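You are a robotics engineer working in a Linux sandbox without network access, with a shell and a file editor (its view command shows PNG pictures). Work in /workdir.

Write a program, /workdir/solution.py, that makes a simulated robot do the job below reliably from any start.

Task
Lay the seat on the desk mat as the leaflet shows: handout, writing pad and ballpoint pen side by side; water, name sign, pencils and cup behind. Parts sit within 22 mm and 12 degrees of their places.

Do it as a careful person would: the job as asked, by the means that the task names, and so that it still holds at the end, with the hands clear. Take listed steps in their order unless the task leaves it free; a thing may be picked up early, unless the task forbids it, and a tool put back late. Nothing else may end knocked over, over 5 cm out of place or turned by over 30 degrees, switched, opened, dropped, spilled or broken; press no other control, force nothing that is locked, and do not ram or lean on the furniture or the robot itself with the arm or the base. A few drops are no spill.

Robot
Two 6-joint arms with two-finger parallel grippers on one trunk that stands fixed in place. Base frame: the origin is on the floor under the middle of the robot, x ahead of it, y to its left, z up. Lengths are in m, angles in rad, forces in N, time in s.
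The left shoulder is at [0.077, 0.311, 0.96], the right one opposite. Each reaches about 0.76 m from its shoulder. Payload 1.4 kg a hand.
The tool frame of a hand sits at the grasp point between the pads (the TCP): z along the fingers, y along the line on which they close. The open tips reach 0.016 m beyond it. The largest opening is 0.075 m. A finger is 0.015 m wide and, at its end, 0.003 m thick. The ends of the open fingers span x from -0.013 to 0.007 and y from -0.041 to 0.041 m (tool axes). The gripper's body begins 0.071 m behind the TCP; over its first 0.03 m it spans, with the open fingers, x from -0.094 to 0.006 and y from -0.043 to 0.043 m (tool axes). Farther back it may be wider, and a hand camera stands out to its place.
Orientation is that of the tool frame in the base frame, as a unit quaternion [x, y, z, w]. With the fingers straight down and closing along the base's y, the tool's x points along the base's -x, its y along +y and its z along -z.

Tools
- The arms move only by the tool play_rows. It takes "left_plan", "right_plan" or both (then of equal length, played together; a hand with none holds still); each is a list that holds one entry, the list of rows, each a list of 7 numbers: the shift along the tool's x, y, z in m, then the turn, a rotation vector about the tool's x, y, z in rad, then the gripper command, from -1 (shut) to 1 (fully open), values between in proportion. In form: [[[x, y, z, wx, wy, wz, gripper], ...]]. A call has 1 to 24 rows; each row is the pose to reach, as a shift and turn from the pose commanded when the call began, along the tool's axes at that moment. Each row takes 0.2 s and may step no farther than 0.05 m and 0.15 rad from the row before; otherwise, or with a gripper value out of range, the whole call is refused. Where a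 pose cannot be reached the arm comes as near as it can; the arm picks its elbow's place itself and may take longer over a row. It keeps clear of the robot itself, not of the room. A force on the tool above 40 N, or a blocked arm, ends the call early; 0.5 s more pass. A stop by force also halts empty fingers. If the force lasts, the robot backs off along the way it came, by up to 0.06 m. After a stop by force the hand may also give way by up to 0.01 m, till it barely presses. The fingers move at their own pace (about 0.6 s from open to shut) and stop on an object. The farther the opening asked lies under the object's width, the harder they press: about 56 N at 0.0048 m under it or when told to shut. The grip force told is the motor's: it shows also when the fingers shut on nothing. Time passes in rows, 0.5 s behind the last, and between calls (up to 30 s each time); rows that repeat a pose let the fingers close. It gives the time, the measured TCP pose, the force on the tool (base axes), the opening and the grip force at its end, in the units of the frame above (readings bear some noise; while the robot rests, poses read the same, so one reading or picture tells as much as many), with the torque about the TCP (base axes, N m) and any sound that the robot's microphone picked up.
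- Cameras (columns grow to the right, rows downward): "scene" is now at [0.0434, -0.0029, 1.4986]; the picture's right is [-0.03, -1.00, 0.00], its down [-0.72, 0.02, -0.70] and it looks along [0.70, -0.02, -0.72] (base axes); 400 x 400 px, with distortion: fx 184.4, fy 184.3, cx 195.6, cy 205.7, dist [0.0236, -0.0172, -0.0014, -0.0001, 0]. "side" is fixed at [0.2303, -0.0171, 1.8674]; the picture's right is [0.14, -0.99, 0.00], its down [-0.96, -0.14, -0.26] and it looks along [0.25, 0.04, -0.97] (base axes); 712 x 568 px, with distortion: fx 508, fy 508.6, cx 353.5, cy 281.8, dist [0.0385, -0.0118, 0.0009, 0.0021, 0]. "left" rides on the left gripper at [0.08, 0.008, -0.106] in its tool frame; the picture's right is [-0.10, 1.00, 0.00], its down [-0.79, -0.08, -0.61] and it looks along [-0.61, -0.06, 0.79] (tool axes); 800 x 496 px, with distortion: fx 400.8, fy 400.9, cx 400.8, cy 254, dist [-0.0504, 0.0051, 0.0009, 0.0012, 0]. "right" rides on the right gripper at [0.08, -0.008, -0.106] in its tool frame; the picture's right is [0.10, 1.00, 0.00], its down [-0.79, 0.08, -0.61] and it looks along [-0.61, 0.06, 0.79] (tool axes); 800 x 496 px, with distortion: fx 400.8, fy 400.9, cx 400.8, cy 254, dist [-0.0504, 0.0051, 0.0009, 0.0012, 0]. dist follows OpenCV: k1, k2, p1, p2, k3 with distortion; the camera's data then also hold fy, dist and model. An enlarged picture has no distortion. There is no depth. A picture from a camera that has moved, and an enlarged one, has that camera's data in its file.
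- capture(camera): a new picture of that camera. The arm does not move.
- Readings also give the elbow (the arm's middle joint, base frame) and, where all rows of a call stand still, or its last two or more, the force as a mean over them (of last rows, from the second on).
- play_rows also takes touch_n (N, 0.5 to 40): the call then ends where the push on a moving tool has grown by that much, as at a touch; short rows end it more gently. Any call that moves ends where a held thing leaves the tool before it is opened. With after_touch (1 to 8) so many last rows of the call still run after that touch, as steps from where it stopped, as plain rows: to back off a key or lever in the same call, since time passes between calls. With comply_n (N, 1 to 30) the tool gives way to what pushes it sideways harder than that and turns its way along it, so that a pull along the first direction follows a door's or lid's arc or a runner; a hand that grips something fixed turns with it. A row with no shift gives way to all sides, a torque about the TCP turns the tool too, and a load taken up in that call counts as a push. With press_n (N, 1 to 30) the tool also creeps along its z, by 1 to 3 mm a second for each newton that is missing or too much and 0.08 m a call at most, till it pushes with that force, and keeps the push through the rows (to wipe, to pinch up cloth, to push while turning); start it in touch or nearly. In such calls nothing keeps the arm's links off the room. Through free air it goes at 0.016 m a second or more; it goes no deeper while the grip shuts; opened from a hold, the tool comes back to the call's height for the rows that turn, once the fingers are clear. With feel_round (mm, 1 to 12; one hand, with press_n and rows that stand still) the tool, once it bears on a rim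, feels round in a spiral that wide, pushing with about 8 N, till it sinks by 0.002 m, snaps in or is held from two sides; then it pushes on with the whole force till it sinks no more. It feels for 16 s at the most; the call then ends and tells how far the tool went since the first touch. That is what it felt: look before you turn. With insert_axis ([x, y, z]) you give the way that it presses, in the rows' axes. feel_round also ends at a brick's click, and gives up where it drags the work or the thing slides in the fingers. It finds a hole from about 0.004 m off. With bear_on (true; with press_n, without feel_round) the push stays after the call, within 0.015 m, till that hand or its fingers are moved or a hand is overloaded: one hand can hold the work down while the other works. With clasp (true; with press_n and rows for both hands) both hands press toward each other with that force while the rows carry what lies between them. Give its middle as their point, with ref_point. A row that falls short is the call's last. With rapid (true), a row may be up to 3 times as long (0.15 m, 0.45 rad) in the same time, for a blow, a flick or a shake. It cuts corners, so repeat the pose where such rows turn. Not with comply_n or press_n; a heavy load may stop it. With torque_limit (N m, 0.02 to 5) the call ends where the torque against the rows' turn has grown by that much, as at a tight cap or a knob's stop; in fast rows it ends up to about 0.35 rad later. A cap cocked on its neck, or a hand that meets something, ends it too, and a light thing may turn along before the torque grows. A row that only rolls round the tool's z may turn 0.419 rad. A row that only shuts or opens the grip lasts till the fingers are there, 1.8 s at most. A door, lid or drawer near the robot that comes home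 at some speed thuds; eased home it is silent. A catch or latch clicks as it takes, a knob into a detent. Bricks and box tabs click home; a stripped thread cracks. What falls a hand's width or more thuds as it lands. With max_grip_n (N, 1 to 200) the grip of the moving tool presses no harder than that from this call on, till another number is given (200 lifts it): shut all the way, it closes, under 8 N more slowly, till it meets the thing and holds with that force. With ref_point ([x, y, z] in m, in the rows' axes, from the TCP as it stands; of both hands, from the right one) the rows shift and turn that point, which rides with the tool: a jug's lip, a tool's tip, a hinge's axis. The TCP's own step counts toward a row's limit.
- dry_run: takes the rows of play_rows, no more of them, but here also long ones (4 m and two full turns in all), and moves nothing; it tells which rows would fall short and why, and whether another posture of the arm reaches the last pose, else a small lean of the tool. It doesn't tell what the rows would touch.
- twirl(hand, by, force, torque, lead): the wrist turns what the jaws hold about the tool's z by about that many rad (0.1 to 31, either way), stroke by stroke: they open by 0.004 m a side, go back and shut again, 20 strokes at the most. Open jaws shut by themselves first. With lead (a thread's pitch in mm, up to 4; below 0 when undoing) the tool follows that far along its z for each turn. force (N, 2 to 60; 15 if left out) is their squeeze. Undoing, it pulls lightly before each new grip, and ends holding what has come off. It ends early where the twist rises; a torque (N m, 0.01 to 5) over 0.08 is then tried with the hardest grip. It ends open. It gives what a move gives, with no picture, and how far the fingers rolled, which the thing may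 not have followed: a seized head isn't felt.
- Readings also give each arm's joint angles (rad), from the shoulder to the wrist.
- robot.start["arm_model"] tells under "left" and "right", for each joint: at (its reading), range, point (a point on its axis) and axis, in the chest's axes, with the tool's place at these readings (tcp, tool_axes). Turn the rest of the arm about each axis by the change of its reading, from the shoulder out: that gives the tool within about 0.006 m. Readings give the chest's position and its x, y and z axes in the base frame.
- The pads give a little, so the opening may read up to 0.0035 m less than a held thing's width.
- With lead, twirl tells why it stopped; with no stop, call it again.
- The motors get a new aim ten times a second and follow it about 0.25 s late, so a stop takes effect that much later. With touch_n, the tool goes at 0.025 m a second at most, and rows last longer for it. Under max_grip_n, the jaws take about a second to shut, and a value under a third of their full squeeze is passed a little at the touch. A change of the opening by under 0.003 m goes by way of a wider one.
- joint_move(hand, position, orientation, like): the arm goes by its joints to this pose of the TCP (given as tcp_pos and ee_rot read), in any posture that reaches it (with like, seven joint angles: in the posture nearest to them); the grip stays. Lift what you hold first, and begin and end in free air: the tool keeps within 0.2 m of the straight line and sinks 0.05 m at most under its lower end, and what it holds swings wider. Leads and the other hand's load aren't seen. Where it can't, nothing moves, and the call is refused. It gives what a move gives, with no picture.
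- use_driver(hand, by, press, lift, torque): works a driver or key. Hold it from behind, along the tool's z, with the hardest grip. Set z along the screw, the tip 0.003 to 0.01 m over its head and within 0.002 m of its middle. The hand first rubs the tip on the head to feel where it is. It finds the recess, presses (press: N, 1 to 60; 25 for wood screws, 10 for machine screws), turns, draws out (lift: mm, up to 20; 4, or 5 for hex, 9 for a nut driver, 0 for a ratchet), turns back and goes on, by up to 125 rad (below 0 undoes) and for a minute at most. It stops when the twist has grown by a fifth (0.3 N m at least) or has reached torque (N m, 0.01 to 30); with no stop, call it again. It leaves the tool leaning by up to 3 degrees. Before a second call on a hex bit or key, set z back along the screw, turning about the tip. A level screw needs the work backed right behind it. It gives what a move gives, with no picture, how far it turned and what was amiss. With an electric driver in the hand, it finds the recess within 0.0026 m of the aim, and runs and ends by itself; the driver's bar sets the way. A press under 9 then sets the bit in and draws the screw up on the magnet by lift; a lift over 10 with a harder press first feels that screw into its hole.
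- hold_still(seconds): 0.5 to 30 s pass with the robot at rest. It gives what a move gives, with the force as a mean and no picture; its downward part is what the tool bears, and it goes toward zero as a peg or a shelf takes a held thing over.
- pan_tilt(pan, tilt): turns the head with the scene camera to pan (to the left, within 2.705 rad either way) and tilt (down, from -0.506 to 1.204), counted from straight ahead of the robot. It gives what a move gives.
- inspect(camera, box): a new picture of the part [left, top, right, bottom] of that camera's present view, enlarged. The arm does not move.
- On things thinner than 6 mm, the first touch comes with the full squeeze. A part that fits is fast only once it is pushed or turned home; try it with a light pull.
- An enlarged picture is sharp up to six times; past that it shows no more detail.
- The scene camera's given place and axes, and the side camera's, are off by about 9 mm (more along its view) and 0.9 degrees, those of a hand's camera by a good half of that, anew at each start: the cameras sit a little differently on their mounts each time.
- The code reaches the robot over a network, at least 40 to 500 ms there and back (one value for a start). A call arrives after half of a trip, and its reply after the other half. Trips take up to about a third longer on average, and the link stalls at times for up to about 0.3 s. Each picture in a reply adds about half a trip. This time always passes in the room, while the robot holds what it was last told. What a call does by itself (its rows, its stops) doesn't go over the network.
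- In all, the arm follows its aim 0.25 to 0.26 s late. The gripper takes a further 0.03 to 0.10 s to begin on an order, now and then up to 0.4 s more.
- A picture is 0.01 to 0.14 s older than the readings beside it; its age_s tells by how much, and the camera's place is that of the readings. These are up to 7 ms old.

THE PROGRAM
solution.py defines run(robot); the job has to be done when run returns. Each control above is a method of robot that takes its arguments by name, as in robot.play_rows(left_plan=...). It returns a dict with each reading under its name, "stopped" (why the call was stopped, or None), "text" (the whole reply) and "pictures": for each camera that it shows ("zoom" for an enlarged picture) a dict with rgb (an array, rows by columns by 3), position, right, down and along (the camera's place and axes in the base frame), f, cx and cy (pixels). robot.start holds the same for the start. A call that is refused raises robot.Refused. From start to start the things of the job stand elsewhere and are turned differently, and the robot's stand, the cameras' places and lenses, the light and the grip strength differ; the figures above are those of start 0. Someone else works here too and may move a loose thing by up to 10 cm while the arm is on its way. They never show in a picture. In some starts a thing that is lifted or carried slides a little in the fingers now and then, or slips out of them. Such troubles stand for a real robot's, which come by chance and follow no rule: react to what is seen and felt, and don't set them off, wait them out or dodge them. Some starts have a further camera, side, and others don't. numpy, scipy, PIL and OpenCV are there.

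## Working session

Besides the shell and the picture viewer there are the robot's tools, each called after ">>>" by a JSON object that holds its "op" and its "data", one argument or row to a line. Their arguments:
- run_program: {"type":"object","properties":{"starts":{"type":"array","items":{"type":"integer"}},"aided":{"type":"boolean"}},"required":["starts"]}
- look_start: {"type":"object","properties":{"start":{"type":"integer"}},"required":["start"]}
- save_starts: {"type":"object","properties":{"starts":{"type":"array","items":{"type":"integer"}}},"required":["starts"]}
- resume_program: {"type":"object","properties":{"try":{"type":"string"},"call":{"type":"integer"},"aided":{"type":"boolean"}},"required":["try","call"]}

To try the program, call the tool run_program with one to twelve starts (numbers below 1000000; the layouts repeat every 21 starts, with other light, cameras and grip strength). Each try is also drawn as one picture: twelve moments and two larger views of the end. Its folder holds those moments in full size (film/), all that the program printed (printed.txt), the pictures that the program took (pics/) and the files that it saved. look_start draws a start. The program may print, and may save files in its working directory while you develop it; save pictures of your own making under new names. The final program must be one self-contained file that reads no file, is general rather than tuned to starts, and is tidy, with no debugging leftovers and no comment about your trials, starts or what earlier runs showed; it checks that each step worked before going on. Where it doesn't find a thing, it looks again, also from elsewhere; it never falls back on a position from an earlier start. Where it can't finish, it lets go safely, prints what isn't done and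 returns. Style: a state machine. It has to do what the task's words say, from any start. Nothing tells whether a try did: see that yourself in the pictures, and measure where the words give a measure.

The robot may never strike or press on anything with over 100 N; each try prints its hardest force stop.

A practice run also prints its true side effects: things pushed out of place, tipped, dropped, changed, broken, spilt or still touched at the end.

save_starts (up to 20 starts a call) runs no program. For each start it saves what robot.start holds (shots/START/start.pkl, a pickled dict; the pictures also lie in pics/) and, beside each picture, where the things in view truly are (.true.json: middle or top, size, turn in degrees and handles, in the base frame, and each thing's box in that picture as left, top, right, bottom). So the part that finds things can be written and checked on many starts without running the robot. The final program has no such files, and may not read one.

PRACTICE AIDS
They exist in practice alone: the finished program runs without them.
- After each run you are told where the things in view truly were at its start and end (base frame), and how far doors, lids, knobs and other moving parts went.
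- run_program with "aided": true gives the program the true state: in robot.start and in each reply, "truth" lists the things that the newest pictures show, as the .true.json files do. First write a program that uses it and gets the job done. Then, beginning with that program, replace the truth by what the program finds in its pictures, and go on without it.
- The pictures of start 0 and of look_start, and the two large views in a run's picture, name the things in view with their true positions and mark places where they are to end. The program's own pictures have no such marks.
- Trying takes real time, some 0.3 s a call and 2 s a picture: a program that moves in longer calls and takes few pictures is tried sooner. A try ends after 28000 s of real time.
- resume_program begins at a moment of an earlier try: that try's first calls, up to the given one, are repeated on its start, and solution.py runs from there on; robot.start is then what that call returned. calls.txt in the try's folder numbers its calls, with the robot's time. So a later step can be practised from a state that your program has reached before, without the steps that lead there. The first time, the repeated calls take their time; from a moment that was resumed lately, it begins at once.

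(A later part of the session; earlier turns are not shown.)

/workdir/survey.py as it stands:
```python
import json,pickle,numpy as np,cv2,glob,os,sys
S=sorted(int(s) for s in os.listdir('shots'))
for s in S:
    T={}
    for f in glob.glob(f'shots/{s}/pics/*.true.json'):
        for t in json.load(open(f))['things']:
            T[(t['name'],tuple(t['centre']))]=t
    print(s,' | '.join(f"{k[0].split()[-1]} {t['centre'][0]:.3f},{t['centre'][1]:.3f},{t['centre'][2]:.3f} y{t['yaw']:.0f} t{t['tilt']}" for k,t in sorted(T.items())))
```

```bash
cd /workdir; ls -R runs/003_start0; cat runs/003_start0/calls.txt; sed -i "s/t\['yaw'\]/t.get('yaw',999)/; s/t\['tilt'\]/t.get('tilt')/" survey.py; python survey.py | tail -8
```

```text
runs/003_start0:
calls.txt
film
film.png
pics
printed.txt
solution.py

runs/003_start0/film:
00_0s.png
01_0s.png
02_0s.png
03_0s.png
04_0s.png
05_0s.png
06_2s.png
07_2s.png
08_2s.png
09_2s.png
10_2s.png
11_2s.png

runs/003_start0/pics:
000_left.json
000_left.png
000_right.json
000_right.png
000_scene.json
000_scene.png
000_side.json
000_side.png
001_zoom.json
001_zoom.png
002_zoom.json
002_zoom.png
003_zoom.json
003_zoom.png
004_zoom.json
004_zoom.png
005_zoom.json
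005_zoom.png
006_zoom.json
006_zoom.png
007_zoom.json
007_zoom.png
1 0.2 s inspect
2 0.5 s inspect
3 0.8 s inspect
4 1.1 s inspect
5 1.4 s inspect
6 1.7 s inspect
7 2.0 s inspect
12 pen 0.534,0.421,0.770 y90 t90 | pad 0.398,-0.230,0.832 y99 t90 | handout 0.685,-0.286,0.750 y999 tNone | handout 0.688,-0.293,0.751 y999 tNone | holder 0.296,0.246,0.771 y161 t0 | mat 0.455,0.075,0.751 y-90 t0 | cup 0.400,0.394,0.793 y139 t0 | booklet 0.398,-0.185,0.832 y96 t90 | plate 0.398,-0.275,0.798 y0 t0 | sorter 0.398,-0.265,0.771 y-90 t0 | pencil 0.306,-0.335,0.831 y-90 t0 | pencil 0.342,-0.335,0.831 y-90 t0 | block 0.387,-0.150,0.769 y-1 t6 | bottle 0.328,-0.430,0.817 y58 t0 | board 0.455,0.380,0.758 y-90 t0 | foot 0.582,0.274,0.765 y103 t1
13 pen 0.535,0.348,0.770 y98 t90 | pad 0.398,-0.330,0.832 y99 t90 | holder 0.599,0.092,0.771 y-65 t0 | cup 0.339,0.278,0.793 y-82 t0 | booklet 0.398,-0.285,0.832 y96 t90 | plate 0.398,-0.375,0.798 y0 t0 | sorter 0.398,-0.365,0.771 y-90 t0 | pencil 0.306,-0.435,0.831 y-90 t0 | pencil 0.342,-0.435,0.831 y-90 t0 | block 0.571,-0.230,0.770 y48 t0 | bottle 0.495,-0.507,0.817 y180 t0 | board 0.463,0.296,0.758 y-82 t0 | foot 0.430,0.071,0.764 y-106 t0
14 pen 0.584,0.371,0.770 y90 t90 | pad 0.455,-0.286,0.832 y101 t90 | holder 0.427,0.222,0.771 y172 t0 | mat 0.505,0.025,0.751 y-90 t0 | cup 0.414,0.318,0.793 y-84 t0 | booklet 0.453,-0.241,0.832 y98 t90 | plate 0.457,-0.331,0.798 y2 t0 | sorter 0.456,-0.321,0.771 y-88 t0 | pencil 0.367,-0.394,0.831 y-88 t0 | pencil 0.403,-0.393,0.831 y-88 t0 | block 0.634,-0.199,0.769 y-76 t4 | bottle 0.501,-0.148,0.820 y-142 t0 | board 0.505,0.330,0.758 y-90 t0 | foot 0.636,0.284,0.766 y76 t0
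15 pen 0.510,0.346,0.770 y89 t90 | pad 0.345,-0.352,0.832 y103 t90 | handout 0.635,-0.386,0.750 y999 tNone | handout 0.638,-0.393,0.751 y999 tNone | holder 0.445,0.236,0.772 y36 t6 | mat 0.405,-0.025,0.751 y-90 t0 | cup 0.305,0.308,0.793 y-91 t0 | booklet 0.341,-0.307,0.832 y103 t90 | plate 0.348,-0.397,0.798 y5 t0 | sorter 0.347,-0.387,0.771 y-85 t0 | pencil 0.262,-0.465,0.831 y-85 t0 | pencil 0.298,-0.462,0.831 y-85 t0 | block 0.248,-0.160,0.770 y9 t0 | bottle 0.444,-0.156,0.820 y-161 t0 | board 0.430,0.306,0.758 y-91 t0 | foot 0.297,0.129,0.764 y59 t0
16 pen 0.550,0.346,0.770 y87 t90 | pad 0.391,-0.347,0.832 y98 t90 | handout 0.685,-0.386,0.750 y999 tNone | handout 0.688,-0.393,0.751 y999 tNone | holder 0.617,0.159,0.772 y-147 t5 | mat 0.455,-0.025,0.751 y-90 t0 | cup 0.354,0.302,0.793 y-146 t0 | booklet 0.391,-0.302,0.832 y96 t90 | plate 0.390,-0.392,0.798 y-1 t0 | sorter 0.390,-0.382,0.771 y-91 t0 | pencil 0.298,-0.451,0.831 y-91 t0 | pencil 0.334,-0.452,0.831 y-91 t0 | block 0.399,-0.565,0.767 y-36 t0 | bottle 0.579,-0.115,0.820 y-82 t0 | board 0.469,0.309,0.758 y-93 t0 | foot 0.482,0.123,0.764 y39 t0
17 pen 0.578,0.376,0.770 y93 t90 | pad 0.448,-0.280,0.832 y99 t90 | holder 0.654,0.174,0.771 y-121 t0 | cup 0.363,0.335,0.793 y-46 t0 | booklet 0.448,-0.235,0.832 y96 t90 | plate 0.448,-0.325,0.798 y0 t0 | sorter 0.448,-0.315,0.771 y-90 t0 | pencil 0.356,-0.385,0.831 y-90 t0 | pencil 0.392,-0.385,0.831 y-90 t0 | block 0.621,-0.356,0.770 y-63 t0 | bottle 0.540,-0.195,0.819 y109 t6 | board 0.501,0.331,0.758 y-87 t0 | foot 0.497,0.168,0.764 y-155 t0
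18 pen 0.602,0.387,0.770 y90 t90 | pad 0.455,-0.303,0.832 y91 t90 | holder 0.492,0.157,0.771 y78 t0 | cup 0.398,0.344,0.793 y-90 t0 | booklet 0.461,-0.259,0.832 y89 t90 | plate 0.449,-0.348,0.798 y-8 t0 | sorter 0.451,-0.338,0.771 y-98 t0 | pencil 0.350,-0.395,0.831 y-98 t0 | pencil 0.386,-0.400,0.831 y-98 t0 | block 0.541,-0.164,0.770 y-169 t0 | bottle 0.594,-0.093,0.820 y-121 t0 | board 0.523,0.345,0.758 y-90 t0 | foot 0.611,0.181,0.764 y-159 t0
19 pen 0.522,0.351,0.770 y98 t90 | pad 0.398,-0.330,0.832 y99 t90 | handout 0.685,-0.386,0.750 y999 tNone | handout 0.688,-0.393,0.751 y999 tNone | holder 0.514,0.180,0.771 y97 t0 | mat 0.455,-0.025,0.751 y-90 t0 | cup 0.364,0.301,0.793 y-17 t0 | booklet 0.398,-0.285,0.832 y96 t90 | plate 0.398,-0.375,0.798 y0 t0 | sorter 0.398,-0.365,0.771 y-90 t0 | pencil 0.306,-0.435,0.831 y-90 t0 | pencil 0.342,-0.435,0.831 y-90 t0 | block 0.613,-0.214,0.770 y156 t0 | bottle 0.470,-0.517,0.817 y-163 t0 | board 0.449,0.299,0.758 y-82 t0 | foot 0.371,0.086,0.764 y-19 t0
```

View /workdir/runs/003_start0/film.png

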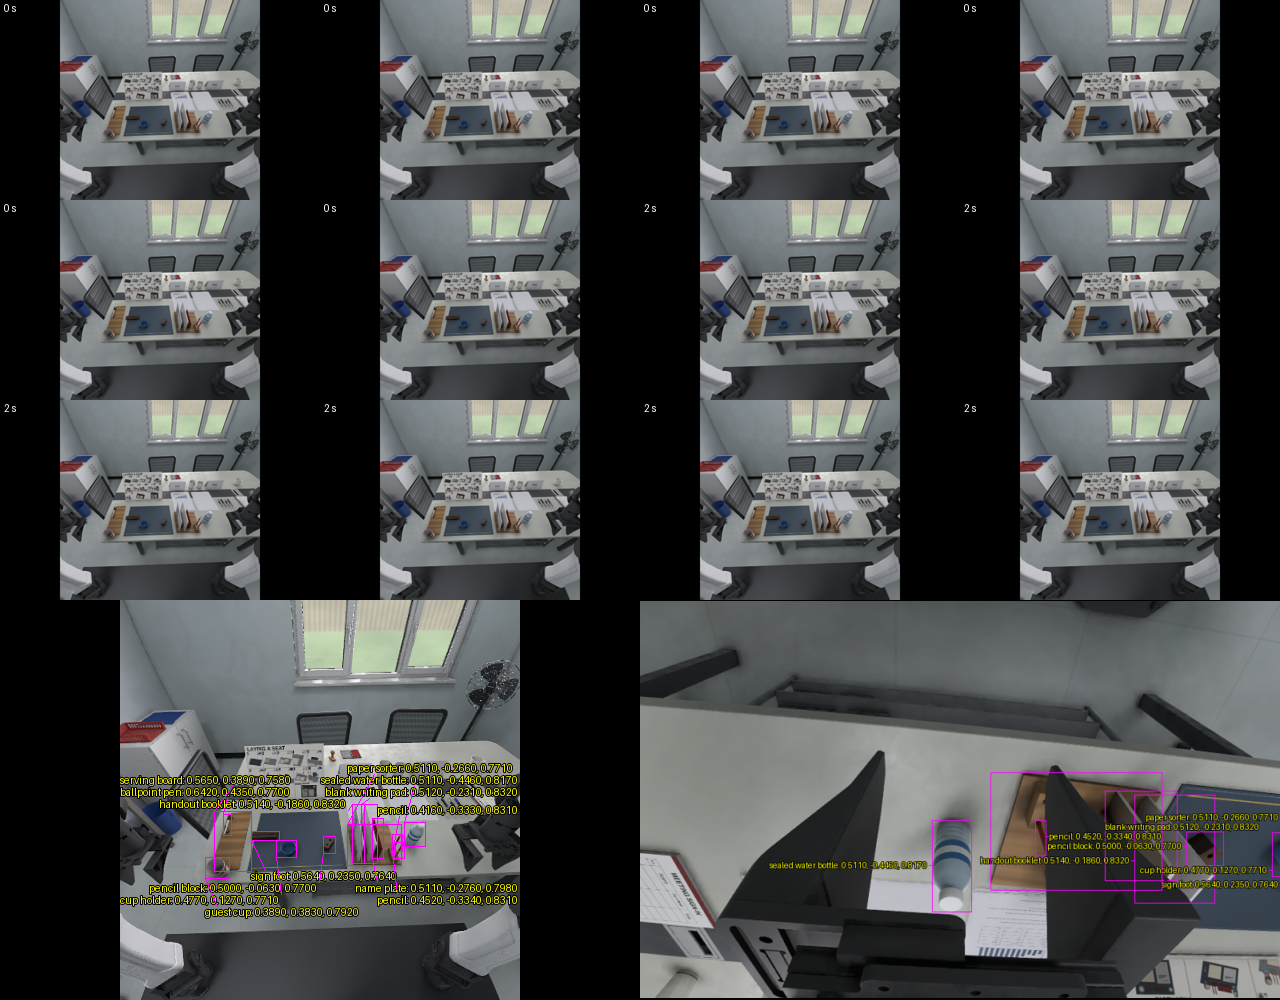

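View /workdir/runs/003_start0/pics/001_zoom.png

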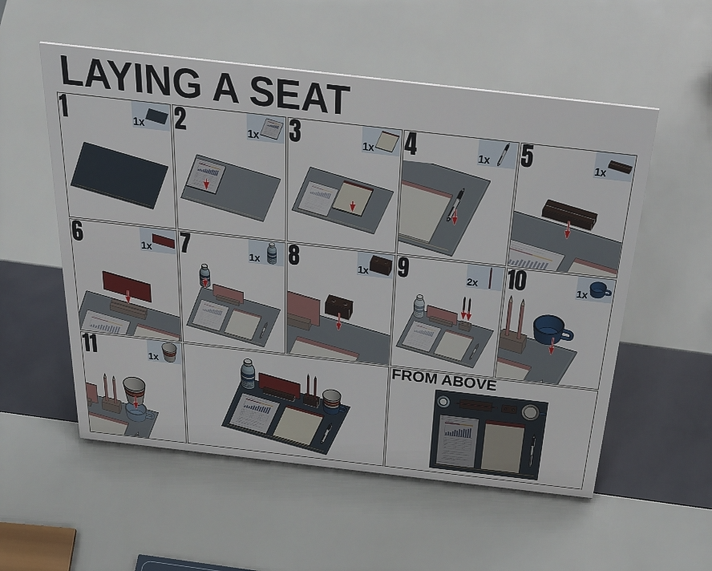

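View /workdir/runs/003_start0/pics/003_zoom.png

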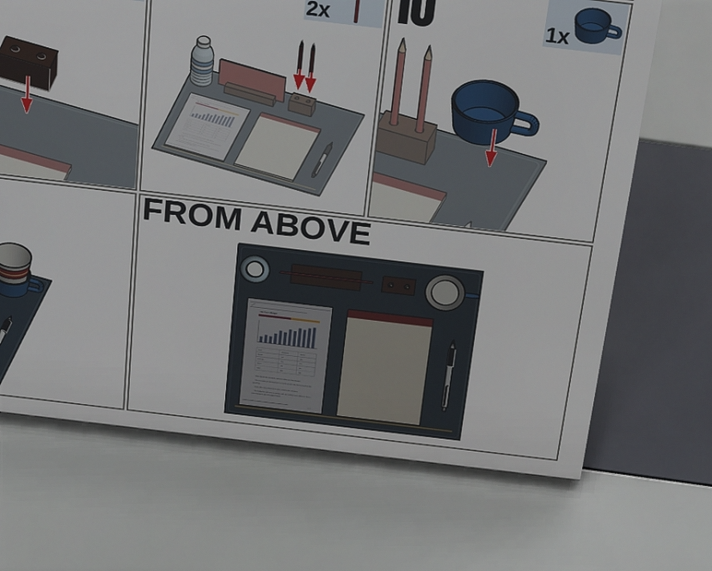

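View /workdir/runs/003_start0/pics/005_zoom.png

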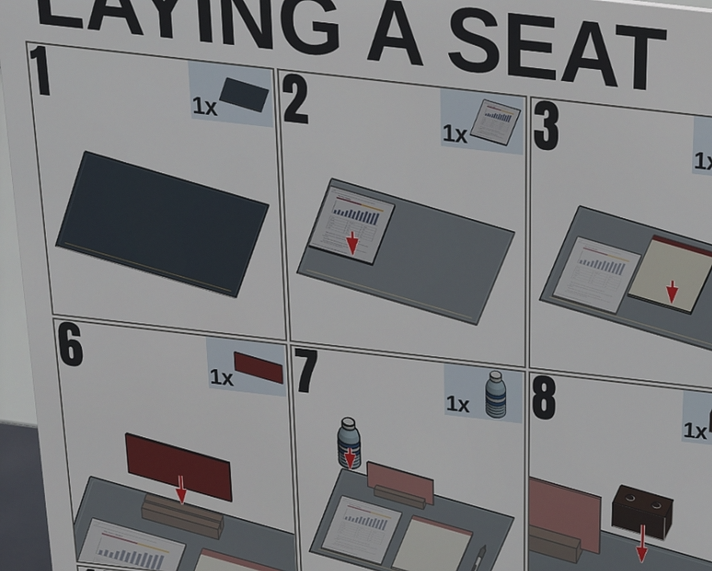

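View /workdir/runs/003_start0/pics/006_zoom.png

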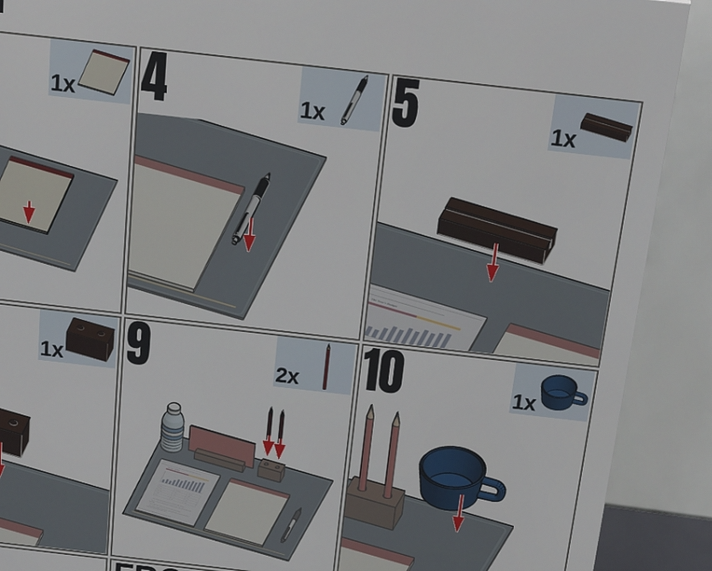

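View /workdir/runs/003_start0/pics/007_zoom.png

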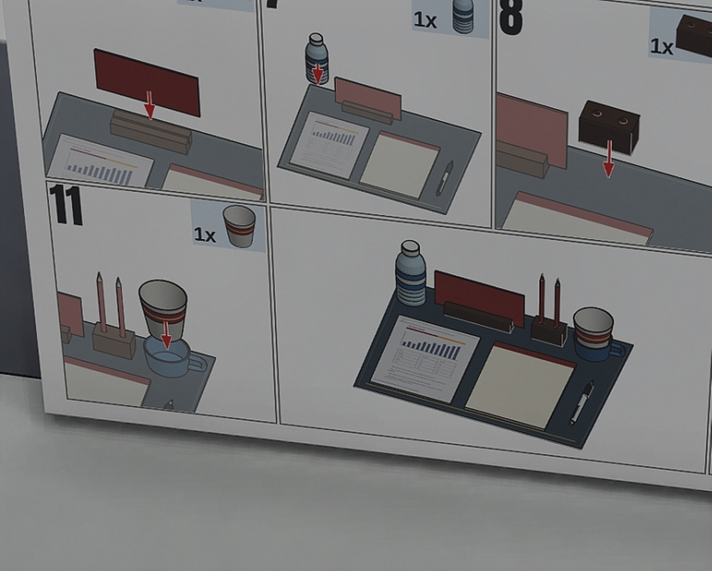

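View /workdir/runs/003_start0/pics/004_zoom.png

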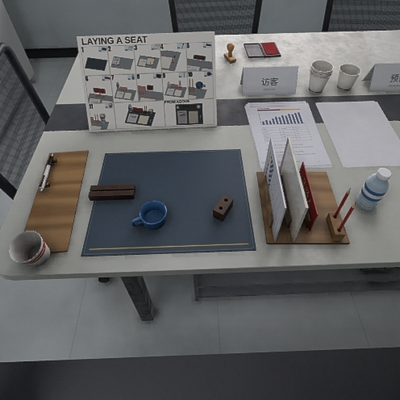

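```bash
cd /workdir; grep -ho '{"name": "desk mat[^}]*}' shots/*/pics/*.true.json | sort | uniq | head -3; cat shots/*/pics/*.true.json | grep -o '"name": "[^"]*"' | sort | uniq -c; python - <<'E'
import cv2,numpy as np
im=cv2.imread('runs/003_start0/pics/003_zoom.png')
g=cv2.cvtColor(im,cv2.COLOR_BGR2GRAY).astype(np.float32)
from scipy.ndimage import map_coordinates
C=np.array([[238,243],[484,270],[460,439],[225,413]],float)
lines=[]
for i in range(4):
    a,b=C[i],C[(i+1)%4]; d=(b-a)/np.linalg.norm(b-a); n=np.array([d[1],-d[0]])
    P=[]
    for t in np.linspace(.1,.9,40):
        p=a+(b-a)*t; s=np.arange(-4,4.01,.1); q=p+s[:,None]*n
        v=map_coordinates(g,[q[:,1],q[:,0]],order=1); mid=(v[:10].mean()+v[-10:].mean())/2
        k=np.where(v<mid)[0].max(); P.append(q[k])
    P=np.array(P); m=P.mean(0); u=np.linalg.svd(P-m)[2][1]; lines.append([*u,-u@m])
C=np.array([np.cross(lines[i-1],lines[i]) for i in range(4)]); C=C[:,:2]/C[:,2:]
print(C)
np.save('pics/C.npy',C)
E
```

```text
{"name": "desk mat", "centre": [0.405, -0.025, 0.751], "size": [0.42, 0.33, 0.003], "yaw": -90.0, "tilt": 0, "foot_top_z": [0.75, 0.753], "box": [-15, 37, 231, 359]}
{"name": "desk mat", "centre": [0.405, -0.025, 0.751], "size": [0.42, 0.33, 0.003], "yaw": -90.0, "tilt": 0, "foot_top_z": [0.75, 0.753], "box": [136, 179, 242, 262]}
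{"name": "desk mat", "centre": [0.405, -0.025, 0.751], "size": [0.42, 0.33, 0.003], "yaw": -90.0, "tilt": 0, "foot_top_z": [0.75, 0.753], "box": [189, 178, 431, 406]}
     80 "name": "ballpoint pen"
     80 "name": "blank writing pad"
     32 "name": "chart handout"
     80 "name": "cup holder"
     24 "name": "desk mat"
     80 "name": "guest cup"
     80 "name": "handout booklet"
     80 "name": "name plate"
     80 "name": "paper sorter"
     80 "name": "pencil block"
    160 "name": "pencil"
     80 "name": "sealed water bottle"
     80 "name": "serving board"
     80 "name": "sign foot"
[[237.39804424 242.04180497]
 [483.64535334 270.47027356]
 [459.76984712 440.24668458]
 [223.49186902 412.58176732]]
```

```bash
cd /workdir; python - <<'E'
import cv2,numpy as np
im=cv2.imread('runs/003_start0/pics/003_zoom.png')
C=np.load('pics/C.npy')
k=2.5;o=20
D=(np.array([[-.5,-.5],[420.5,-.5],[420.5,330.5],[-.5,330.5]])+o)*k
H=cv2.getPerspectiveTransform(C.astype('f4'),D.astype('f4'))
w=cv2.warpPerspective(im,H,(int(460*k),int(370*k)),flags=cv2.INTER_CUBIC)
w=(np.clip(w/130.,0,1)**.6*255).astype('u1')
for x in range(-200,201,20):
    X=int((x+210+o)*k); cv2.line(w,(X,25),(X,45),(0,0,255)); cv2.putText(w,str(x),(X-14,20),0,.4,(0,0,0))
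for y in range(-160,161,20):
    Y=int((165-y+o)*k); cv2.line(w,(35,Y),(48,Y),(0,0,255)); cv2.putText(w,str(y),(0,Y+4),0,.4,(0,0,0))
cv2.imwrite('pics/plan.png',w)
E
```

```text
(no output)
```

View /workdir/pics/plan.png

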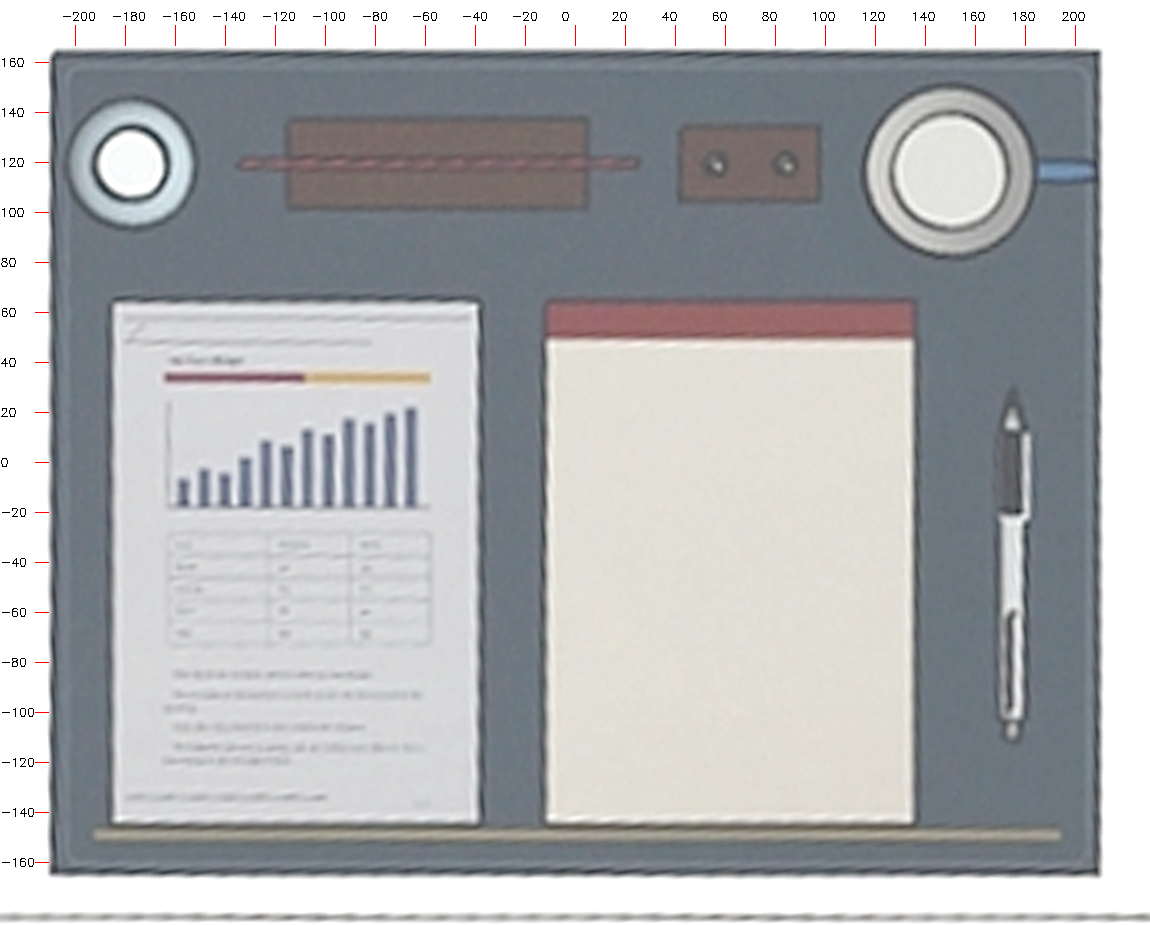

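```bash
cd /workdir
cat > solution.py <<'E'
import cv2,numpy as np,time
def proj(p,X):
    d=np.array(X)-p['position']; z=d@p['along']
    return np.array([p['cx']+p['f']*(d@p['right'])/z,p['cy']+p['f']*(d@p['down'])/z])
def run(robot):
    S=robot.start
    print(S.keys())
    for t in S['truth']:
        if t['name'] in('ballpoint pen','sign foot','pencil block','cup holder','guest cup','sealed water bottle','name plate','pencil'):
            u=proj(S['pictures']['side'],t['centre'])
            t0=time.time()
            r=robot.inspect(camera='side',box=[int(u[0]-59),int(u[1]-47),int(u[0]+59),int(u[1]+47)])
            cv2.imwrite('side_'+t['name'].split()[-1]+'.png',r['pictures']['zoom']['rgb'][...,::-1])
            t1=time.time()
            u=proj(S['pictures']['scene'],t['centre'])
            r=robot.inspect(camera='scene',box=[int(u[0]-33),int(u[1]-33),int(u[0]+33),int(u[1]+33)])
            cv2.imwrite('scene_'+t['name'].split()[-1]+'.png',r['pictures']['zoom']['rgb'][...,::-1])
            print(t1-t0,time.time()-t1,r.keys())
    t0=time.time()
    r=robot.play_rows(left_plan=[[[0,0,-0.01*i,0,0,0,1] for i in range(1,5)]])
    print(time.time()-t0,r['text'],r.keys(),r['pictures'].keys())
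    r=robot.dry_run(left_plan=[[[-0.2*i,0,0,0,0,0,1] for i in range(1,5)]])
    print({k:v for k,v in r.items() if k!='truth'})
    t0=time.time()
    r=robot.pan_tilt(pan=0,tilt=1.0)
    print(time.time()-t0,r.keys(),r['pictures'].keys())
    t0=time.time()
    r=robot.capture(camera='left')
    print(time.time()-t0,r['text'],r.keys(),r['pictures'].keys())
    t0=time.time()
    r=robot.hold_still(seconds=5)
    print(time.time()-t0,r['text'],r.keys(),r['pictures'].keys())
E
```

```text
(no output)
```

>>> {"op": "run_program", "data": {
  "starts": [0],
  "aided": true
}}

```text
start 0: the program ran to its end; ended at 15 s after 23 calls; force stops 0; side effects: none; picture: runs/004_start0/film.png
truly, at the start (base frame, m): handout booklet middle [0.514, -0.186, 0.832], turned 94.0 degrees; blank writing pad middle [0.512, -0.231, 0.832], turned 97.0 degrees; ballpoint pen middle [0.642, 0.435, 0.77], turned 93.0 degrees; sign foot middle [0.564, 0.235, 0.764], turned 90.0 degrees; name plate middle [0.511, -0.276, 0.798], turned -2.0 degrees; sealed water bottle middle [0.511, -0.446, 0.817], turned 98.0 degrees; pencil block middle [0.5, -0.063, 0.77], turned -33.0 degrees; pencil middle [0.416, -0.333, 0.831], turned -92.0 degrees; pencil middle [0.452, -0.334, 0.831], turned -92.0 degrees; cup holder middle [0.477, 0.127, 0.771], turned 113.0 degrees; guest cup middle [0.389, 0.383, 0.792], turned -102.0 degrees; paper sorter middle [0.511, -0.266, 0.771], turned -92.0 degrees; serving board middle [0.565, 0.389, 0.758], turned -87.0 degrees
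truly, at the end (base frame, m): handout booklet middle [0.514, -0.186, 0.832], turned 94.0 degrees; blank writing pad middle [0.512, -0.231, 0.832], turned 97.0 degrees; ballpoint pen middle [0.642, 0.435, 0.77], turned 93.0 degrees; sign foot middle [0.564, 0.235, 0.764], turned 90.0 degrees; name plate middle [0.511, -0.276, 0.798], turned -2.0 degrees; sealed water bottle middle [0.511, -0.446, 0.817], turned 98.0 degrees; pencil block middle [0.5, -0.063, 0.77], turned -33.0 degrees; pencil middle [0.416, -0.333, 0.831], turned -92.0 degrees; pencil middle [0.452, -0.334, 0.831], turned -92.0 degrees; cup holder middle [0.477, 0.127, 0.771], turned 113.0 degrees; guest cup middle [0.389, 0.383, 0.792], turned -102.0 degrees; paper sorter middle [0.511, -0.266, 0.771], turned -92.0 degrees; serving board middle [0.565, 0.389, 0.758], turned -87.0 degrees
, 'right_ft_torque', 'right_finger_gap', 'right_grasp_force', 'right_joint angles', 'right_elbow', "left joints allow a turn about the tool's z of", 'chest position', 'chest axes', 'head pan, tilt', 'truth', 'pictures']) dict_keys([])
{'stopped': None, 'text': 'left hand would fall short: row 1, 2, 3, 4 (row 1: joint 4 at its end (1 is at the shoulder); short by 0.18 m and 0.0 rad; no clear posture reaches the last pose from here)', 'left hand would fall short': 'row 1, 2, 3, 4 (row 1: joint 4 at its end (1 is at the shoulder); short by 0.18 m and 0.0 rad; no clear posture reaches the last pose from here)', 'pictures': {}}
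0.8475267887115479 dict_keys(['stopped', 'text', 'time', 'left_tcp_pos', 'left_ee_rot', 'left_contact_force', 'left_ft_torque', 'left_finger_gap', 'left_grasp_force', 'left_joint angles', 'left_elbow', 'right_tcp_pos', 'right_ee_rot', 'right_contact_force', 'right_ft_torque', 'right_finger_gap', 'right_grasp_force', 'right_joint angles', 'right_elbow', 'chest position', 'chest axes', 'head pan, tilt', 'truth', 'pictures']) dict_keys([])
1.0865790843963623 taken dict_keys(['stopped', 'text', 'taken', 'truth', 'pictures']) dict_keys(['left'])
3.825643539428711 time: 14.4
left_tcp_pos: [0.2618, 0.4646, 1.0334]
left_ee_rot: [0.0, 1.0, 0.006, 0.003]
left_contact_force: [-0.8, -0.5, -2.1]
left_mean force: [-1.64, -0.84, -1.24]
left_ft_torque: [0.04, -0.06, 0.01]
left_finger_gap: 0.0752
left_grasp_force: 0.2
left_joint angles: [-0.586, 0.099, 0.0, 1.508, 1.524, 1.578, -0.586]
left_elbow: [0.0949, 0.3274, 1.2245]
right_tcp_pos: [0.2634, -0.4619, 1.0117]
right_ee_rot: [0.002, 1.0, -0.004, 0.001]
right_contact_force: [-0.4, -0.1, 0.0]
right_mean force: [0.16, -0.27, 0.09]
right_ft_torque: [-0.05, -0.01, -0.02]
right_finger_gap: 0.0748
right_grasp_force: 0.0
right_joint angles: [-0.576, 0.091, 0.0, 1.606, 1.44, 1.578, -0.572]
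right_elbow: [0.0949, -0.3242, 1.2232]
chest position: [0.0002, 0.0001, 0.9599]
chest axes: [[1.0, 0.0, 0.0], [0.0, 1.0, 0.0], [0.0, 0.0, 1.0]]
head pan, tilt: [0.0, 0.998] dict_keys(['stopped', 'text', 'time', 'left_tcp_pos', 'left_ee_rot', 'left_contact_force', 'left_mean force', 'left_ft_torque', 'left_finger_gap', 'left_grasp_force', 'left_joint angles', 'left_elbow', 'right_tcp_pos', 'right_ee_rot', 'right_contact_force', 'right_mean force', 'right_ft_torque', 'right_finger_gap', 'right_grasp_force', 'right_joint angles', 'right_elbow', 'chest position', 'chest axes', 'head pan, tilt', 'truth', 'pictures']) dict_keys([])
```

```bash
cd /workdir/runs/004_start0; ls; sed 's/dict_keys(\[.stopped[^)]*)//' printed.txt | head -36 | cut -c1-200; python - <<'E'
import cv2,numpy as np
N=['pen','foot','block','holder','cup','bottle','plate','pencil']
ims=[cv2.imread(f'side_{n}.png')[60:510,130:580] for n in N]
m=np.vstack([np.hstack(ims[:4]),np.hstack(ims[4:])])
cv2.imwrite('/workdir/pics/a.png',((m/255.)**.7*255).astype('u1'))
ims=[cv2.imread(f'scene_{n}.png') for n in N]
m=np.vstack([np.hstack(ims[:4]),np.hstack(ims[4:])])
cv2.imwrite('/workdir/pics/b.png',m)
E
```

```text
calls.txt
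film
film.png
pics
printed.txt
scene_block.png
scene_bottle.png
scene_cup.png
scene_foot.png
scene_holder.png
scene_pen.png
scene_pencil.png
scene_plate.png
side_block.png
side_bottle.png
side_cup.png
side_foot.png
side_holder.png
side_pen.png
side_pencil.png
side_plate.png
solution.py

1.2288782596588135 0.6485495567321777 
0.9110398292541504 0.5125141143798828 
1.1077086925506592 0.5931763648986816 
0.98095703125 0.5640780925750732 
0.8540329933166504 0.5468876361846924 
0.9704077243804932 0.5710484981536865 
0.9551136493682861 0.5409934520721436 
0.8462498188018799 0.5303342342376709 
1.0625004768371582 0.6759493350982666 
1.0593819618225098 time: 6.9
left_tcp_pos: [0.2616, 0.4645, 1.0333]
left_ee_rot: [0.0, 1.0, 0.005, 0.002]
left_contact_force: [-1.4, -1.2, -1.8]
left_ft_torque: [0.02, -0.07, 0.01]
left_finger_gap: 0.0752
left_grasp_force: 0.1
left_joint angles: [-0.586, 0.099, 0.0, 1.508, 1.524, 1.578, -0.586]
left_elbow: [0.0949, 0.3274, 1.2245]
left hand out of reach, approached as far as the arm can: row 3 (row 3: joint 4 at its end (1 is at the shoulder); short by 0.005 m and 0.0 rad)
right_tcp_pos: [0.2634, -0.4619, 1.0117]
right_ee_rot: [0.002, 1.0, -0.004, 0.001]
right_contact_force: [0.0, 0.0, -0.8]
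right_ft_torque: [-0.02, -0.01, 0.0]
right_finger_gap: 0.0748
right_grasp_force: 0.1
right_joint angles: [-0.576, 0.091, 0.0, 1.606, 1.44, 1.578, -0.572]
right_elbow: [0.0949, -0.3242, 1.2232]
left joints allow a turn about the tool's z of: [1.396, -2.793]
chest position: [0.0002, 0.0001, 0.9599]
chest axes: [[1.0, 0.0, 0.0], [0.0, 1.0, 0.0], [0.0, 0.0, 1.0]]
head pan, tilt: [-0.033, 0.801]  dict_keys([])
{'stopped': None, 'text': 'left hand would fall short: row 1, 2, 3, 4 (row 1: joint 4 at its end (1 is at the shoulder); short by 0.18 m and 0.0 rad; no clear posture reaches the last pose from here)'
0.8475267887115479  dict_keys([])
1.0865790843963623 taken  dict_keys(['left'])
3.825643539428711 time: 14.4
```

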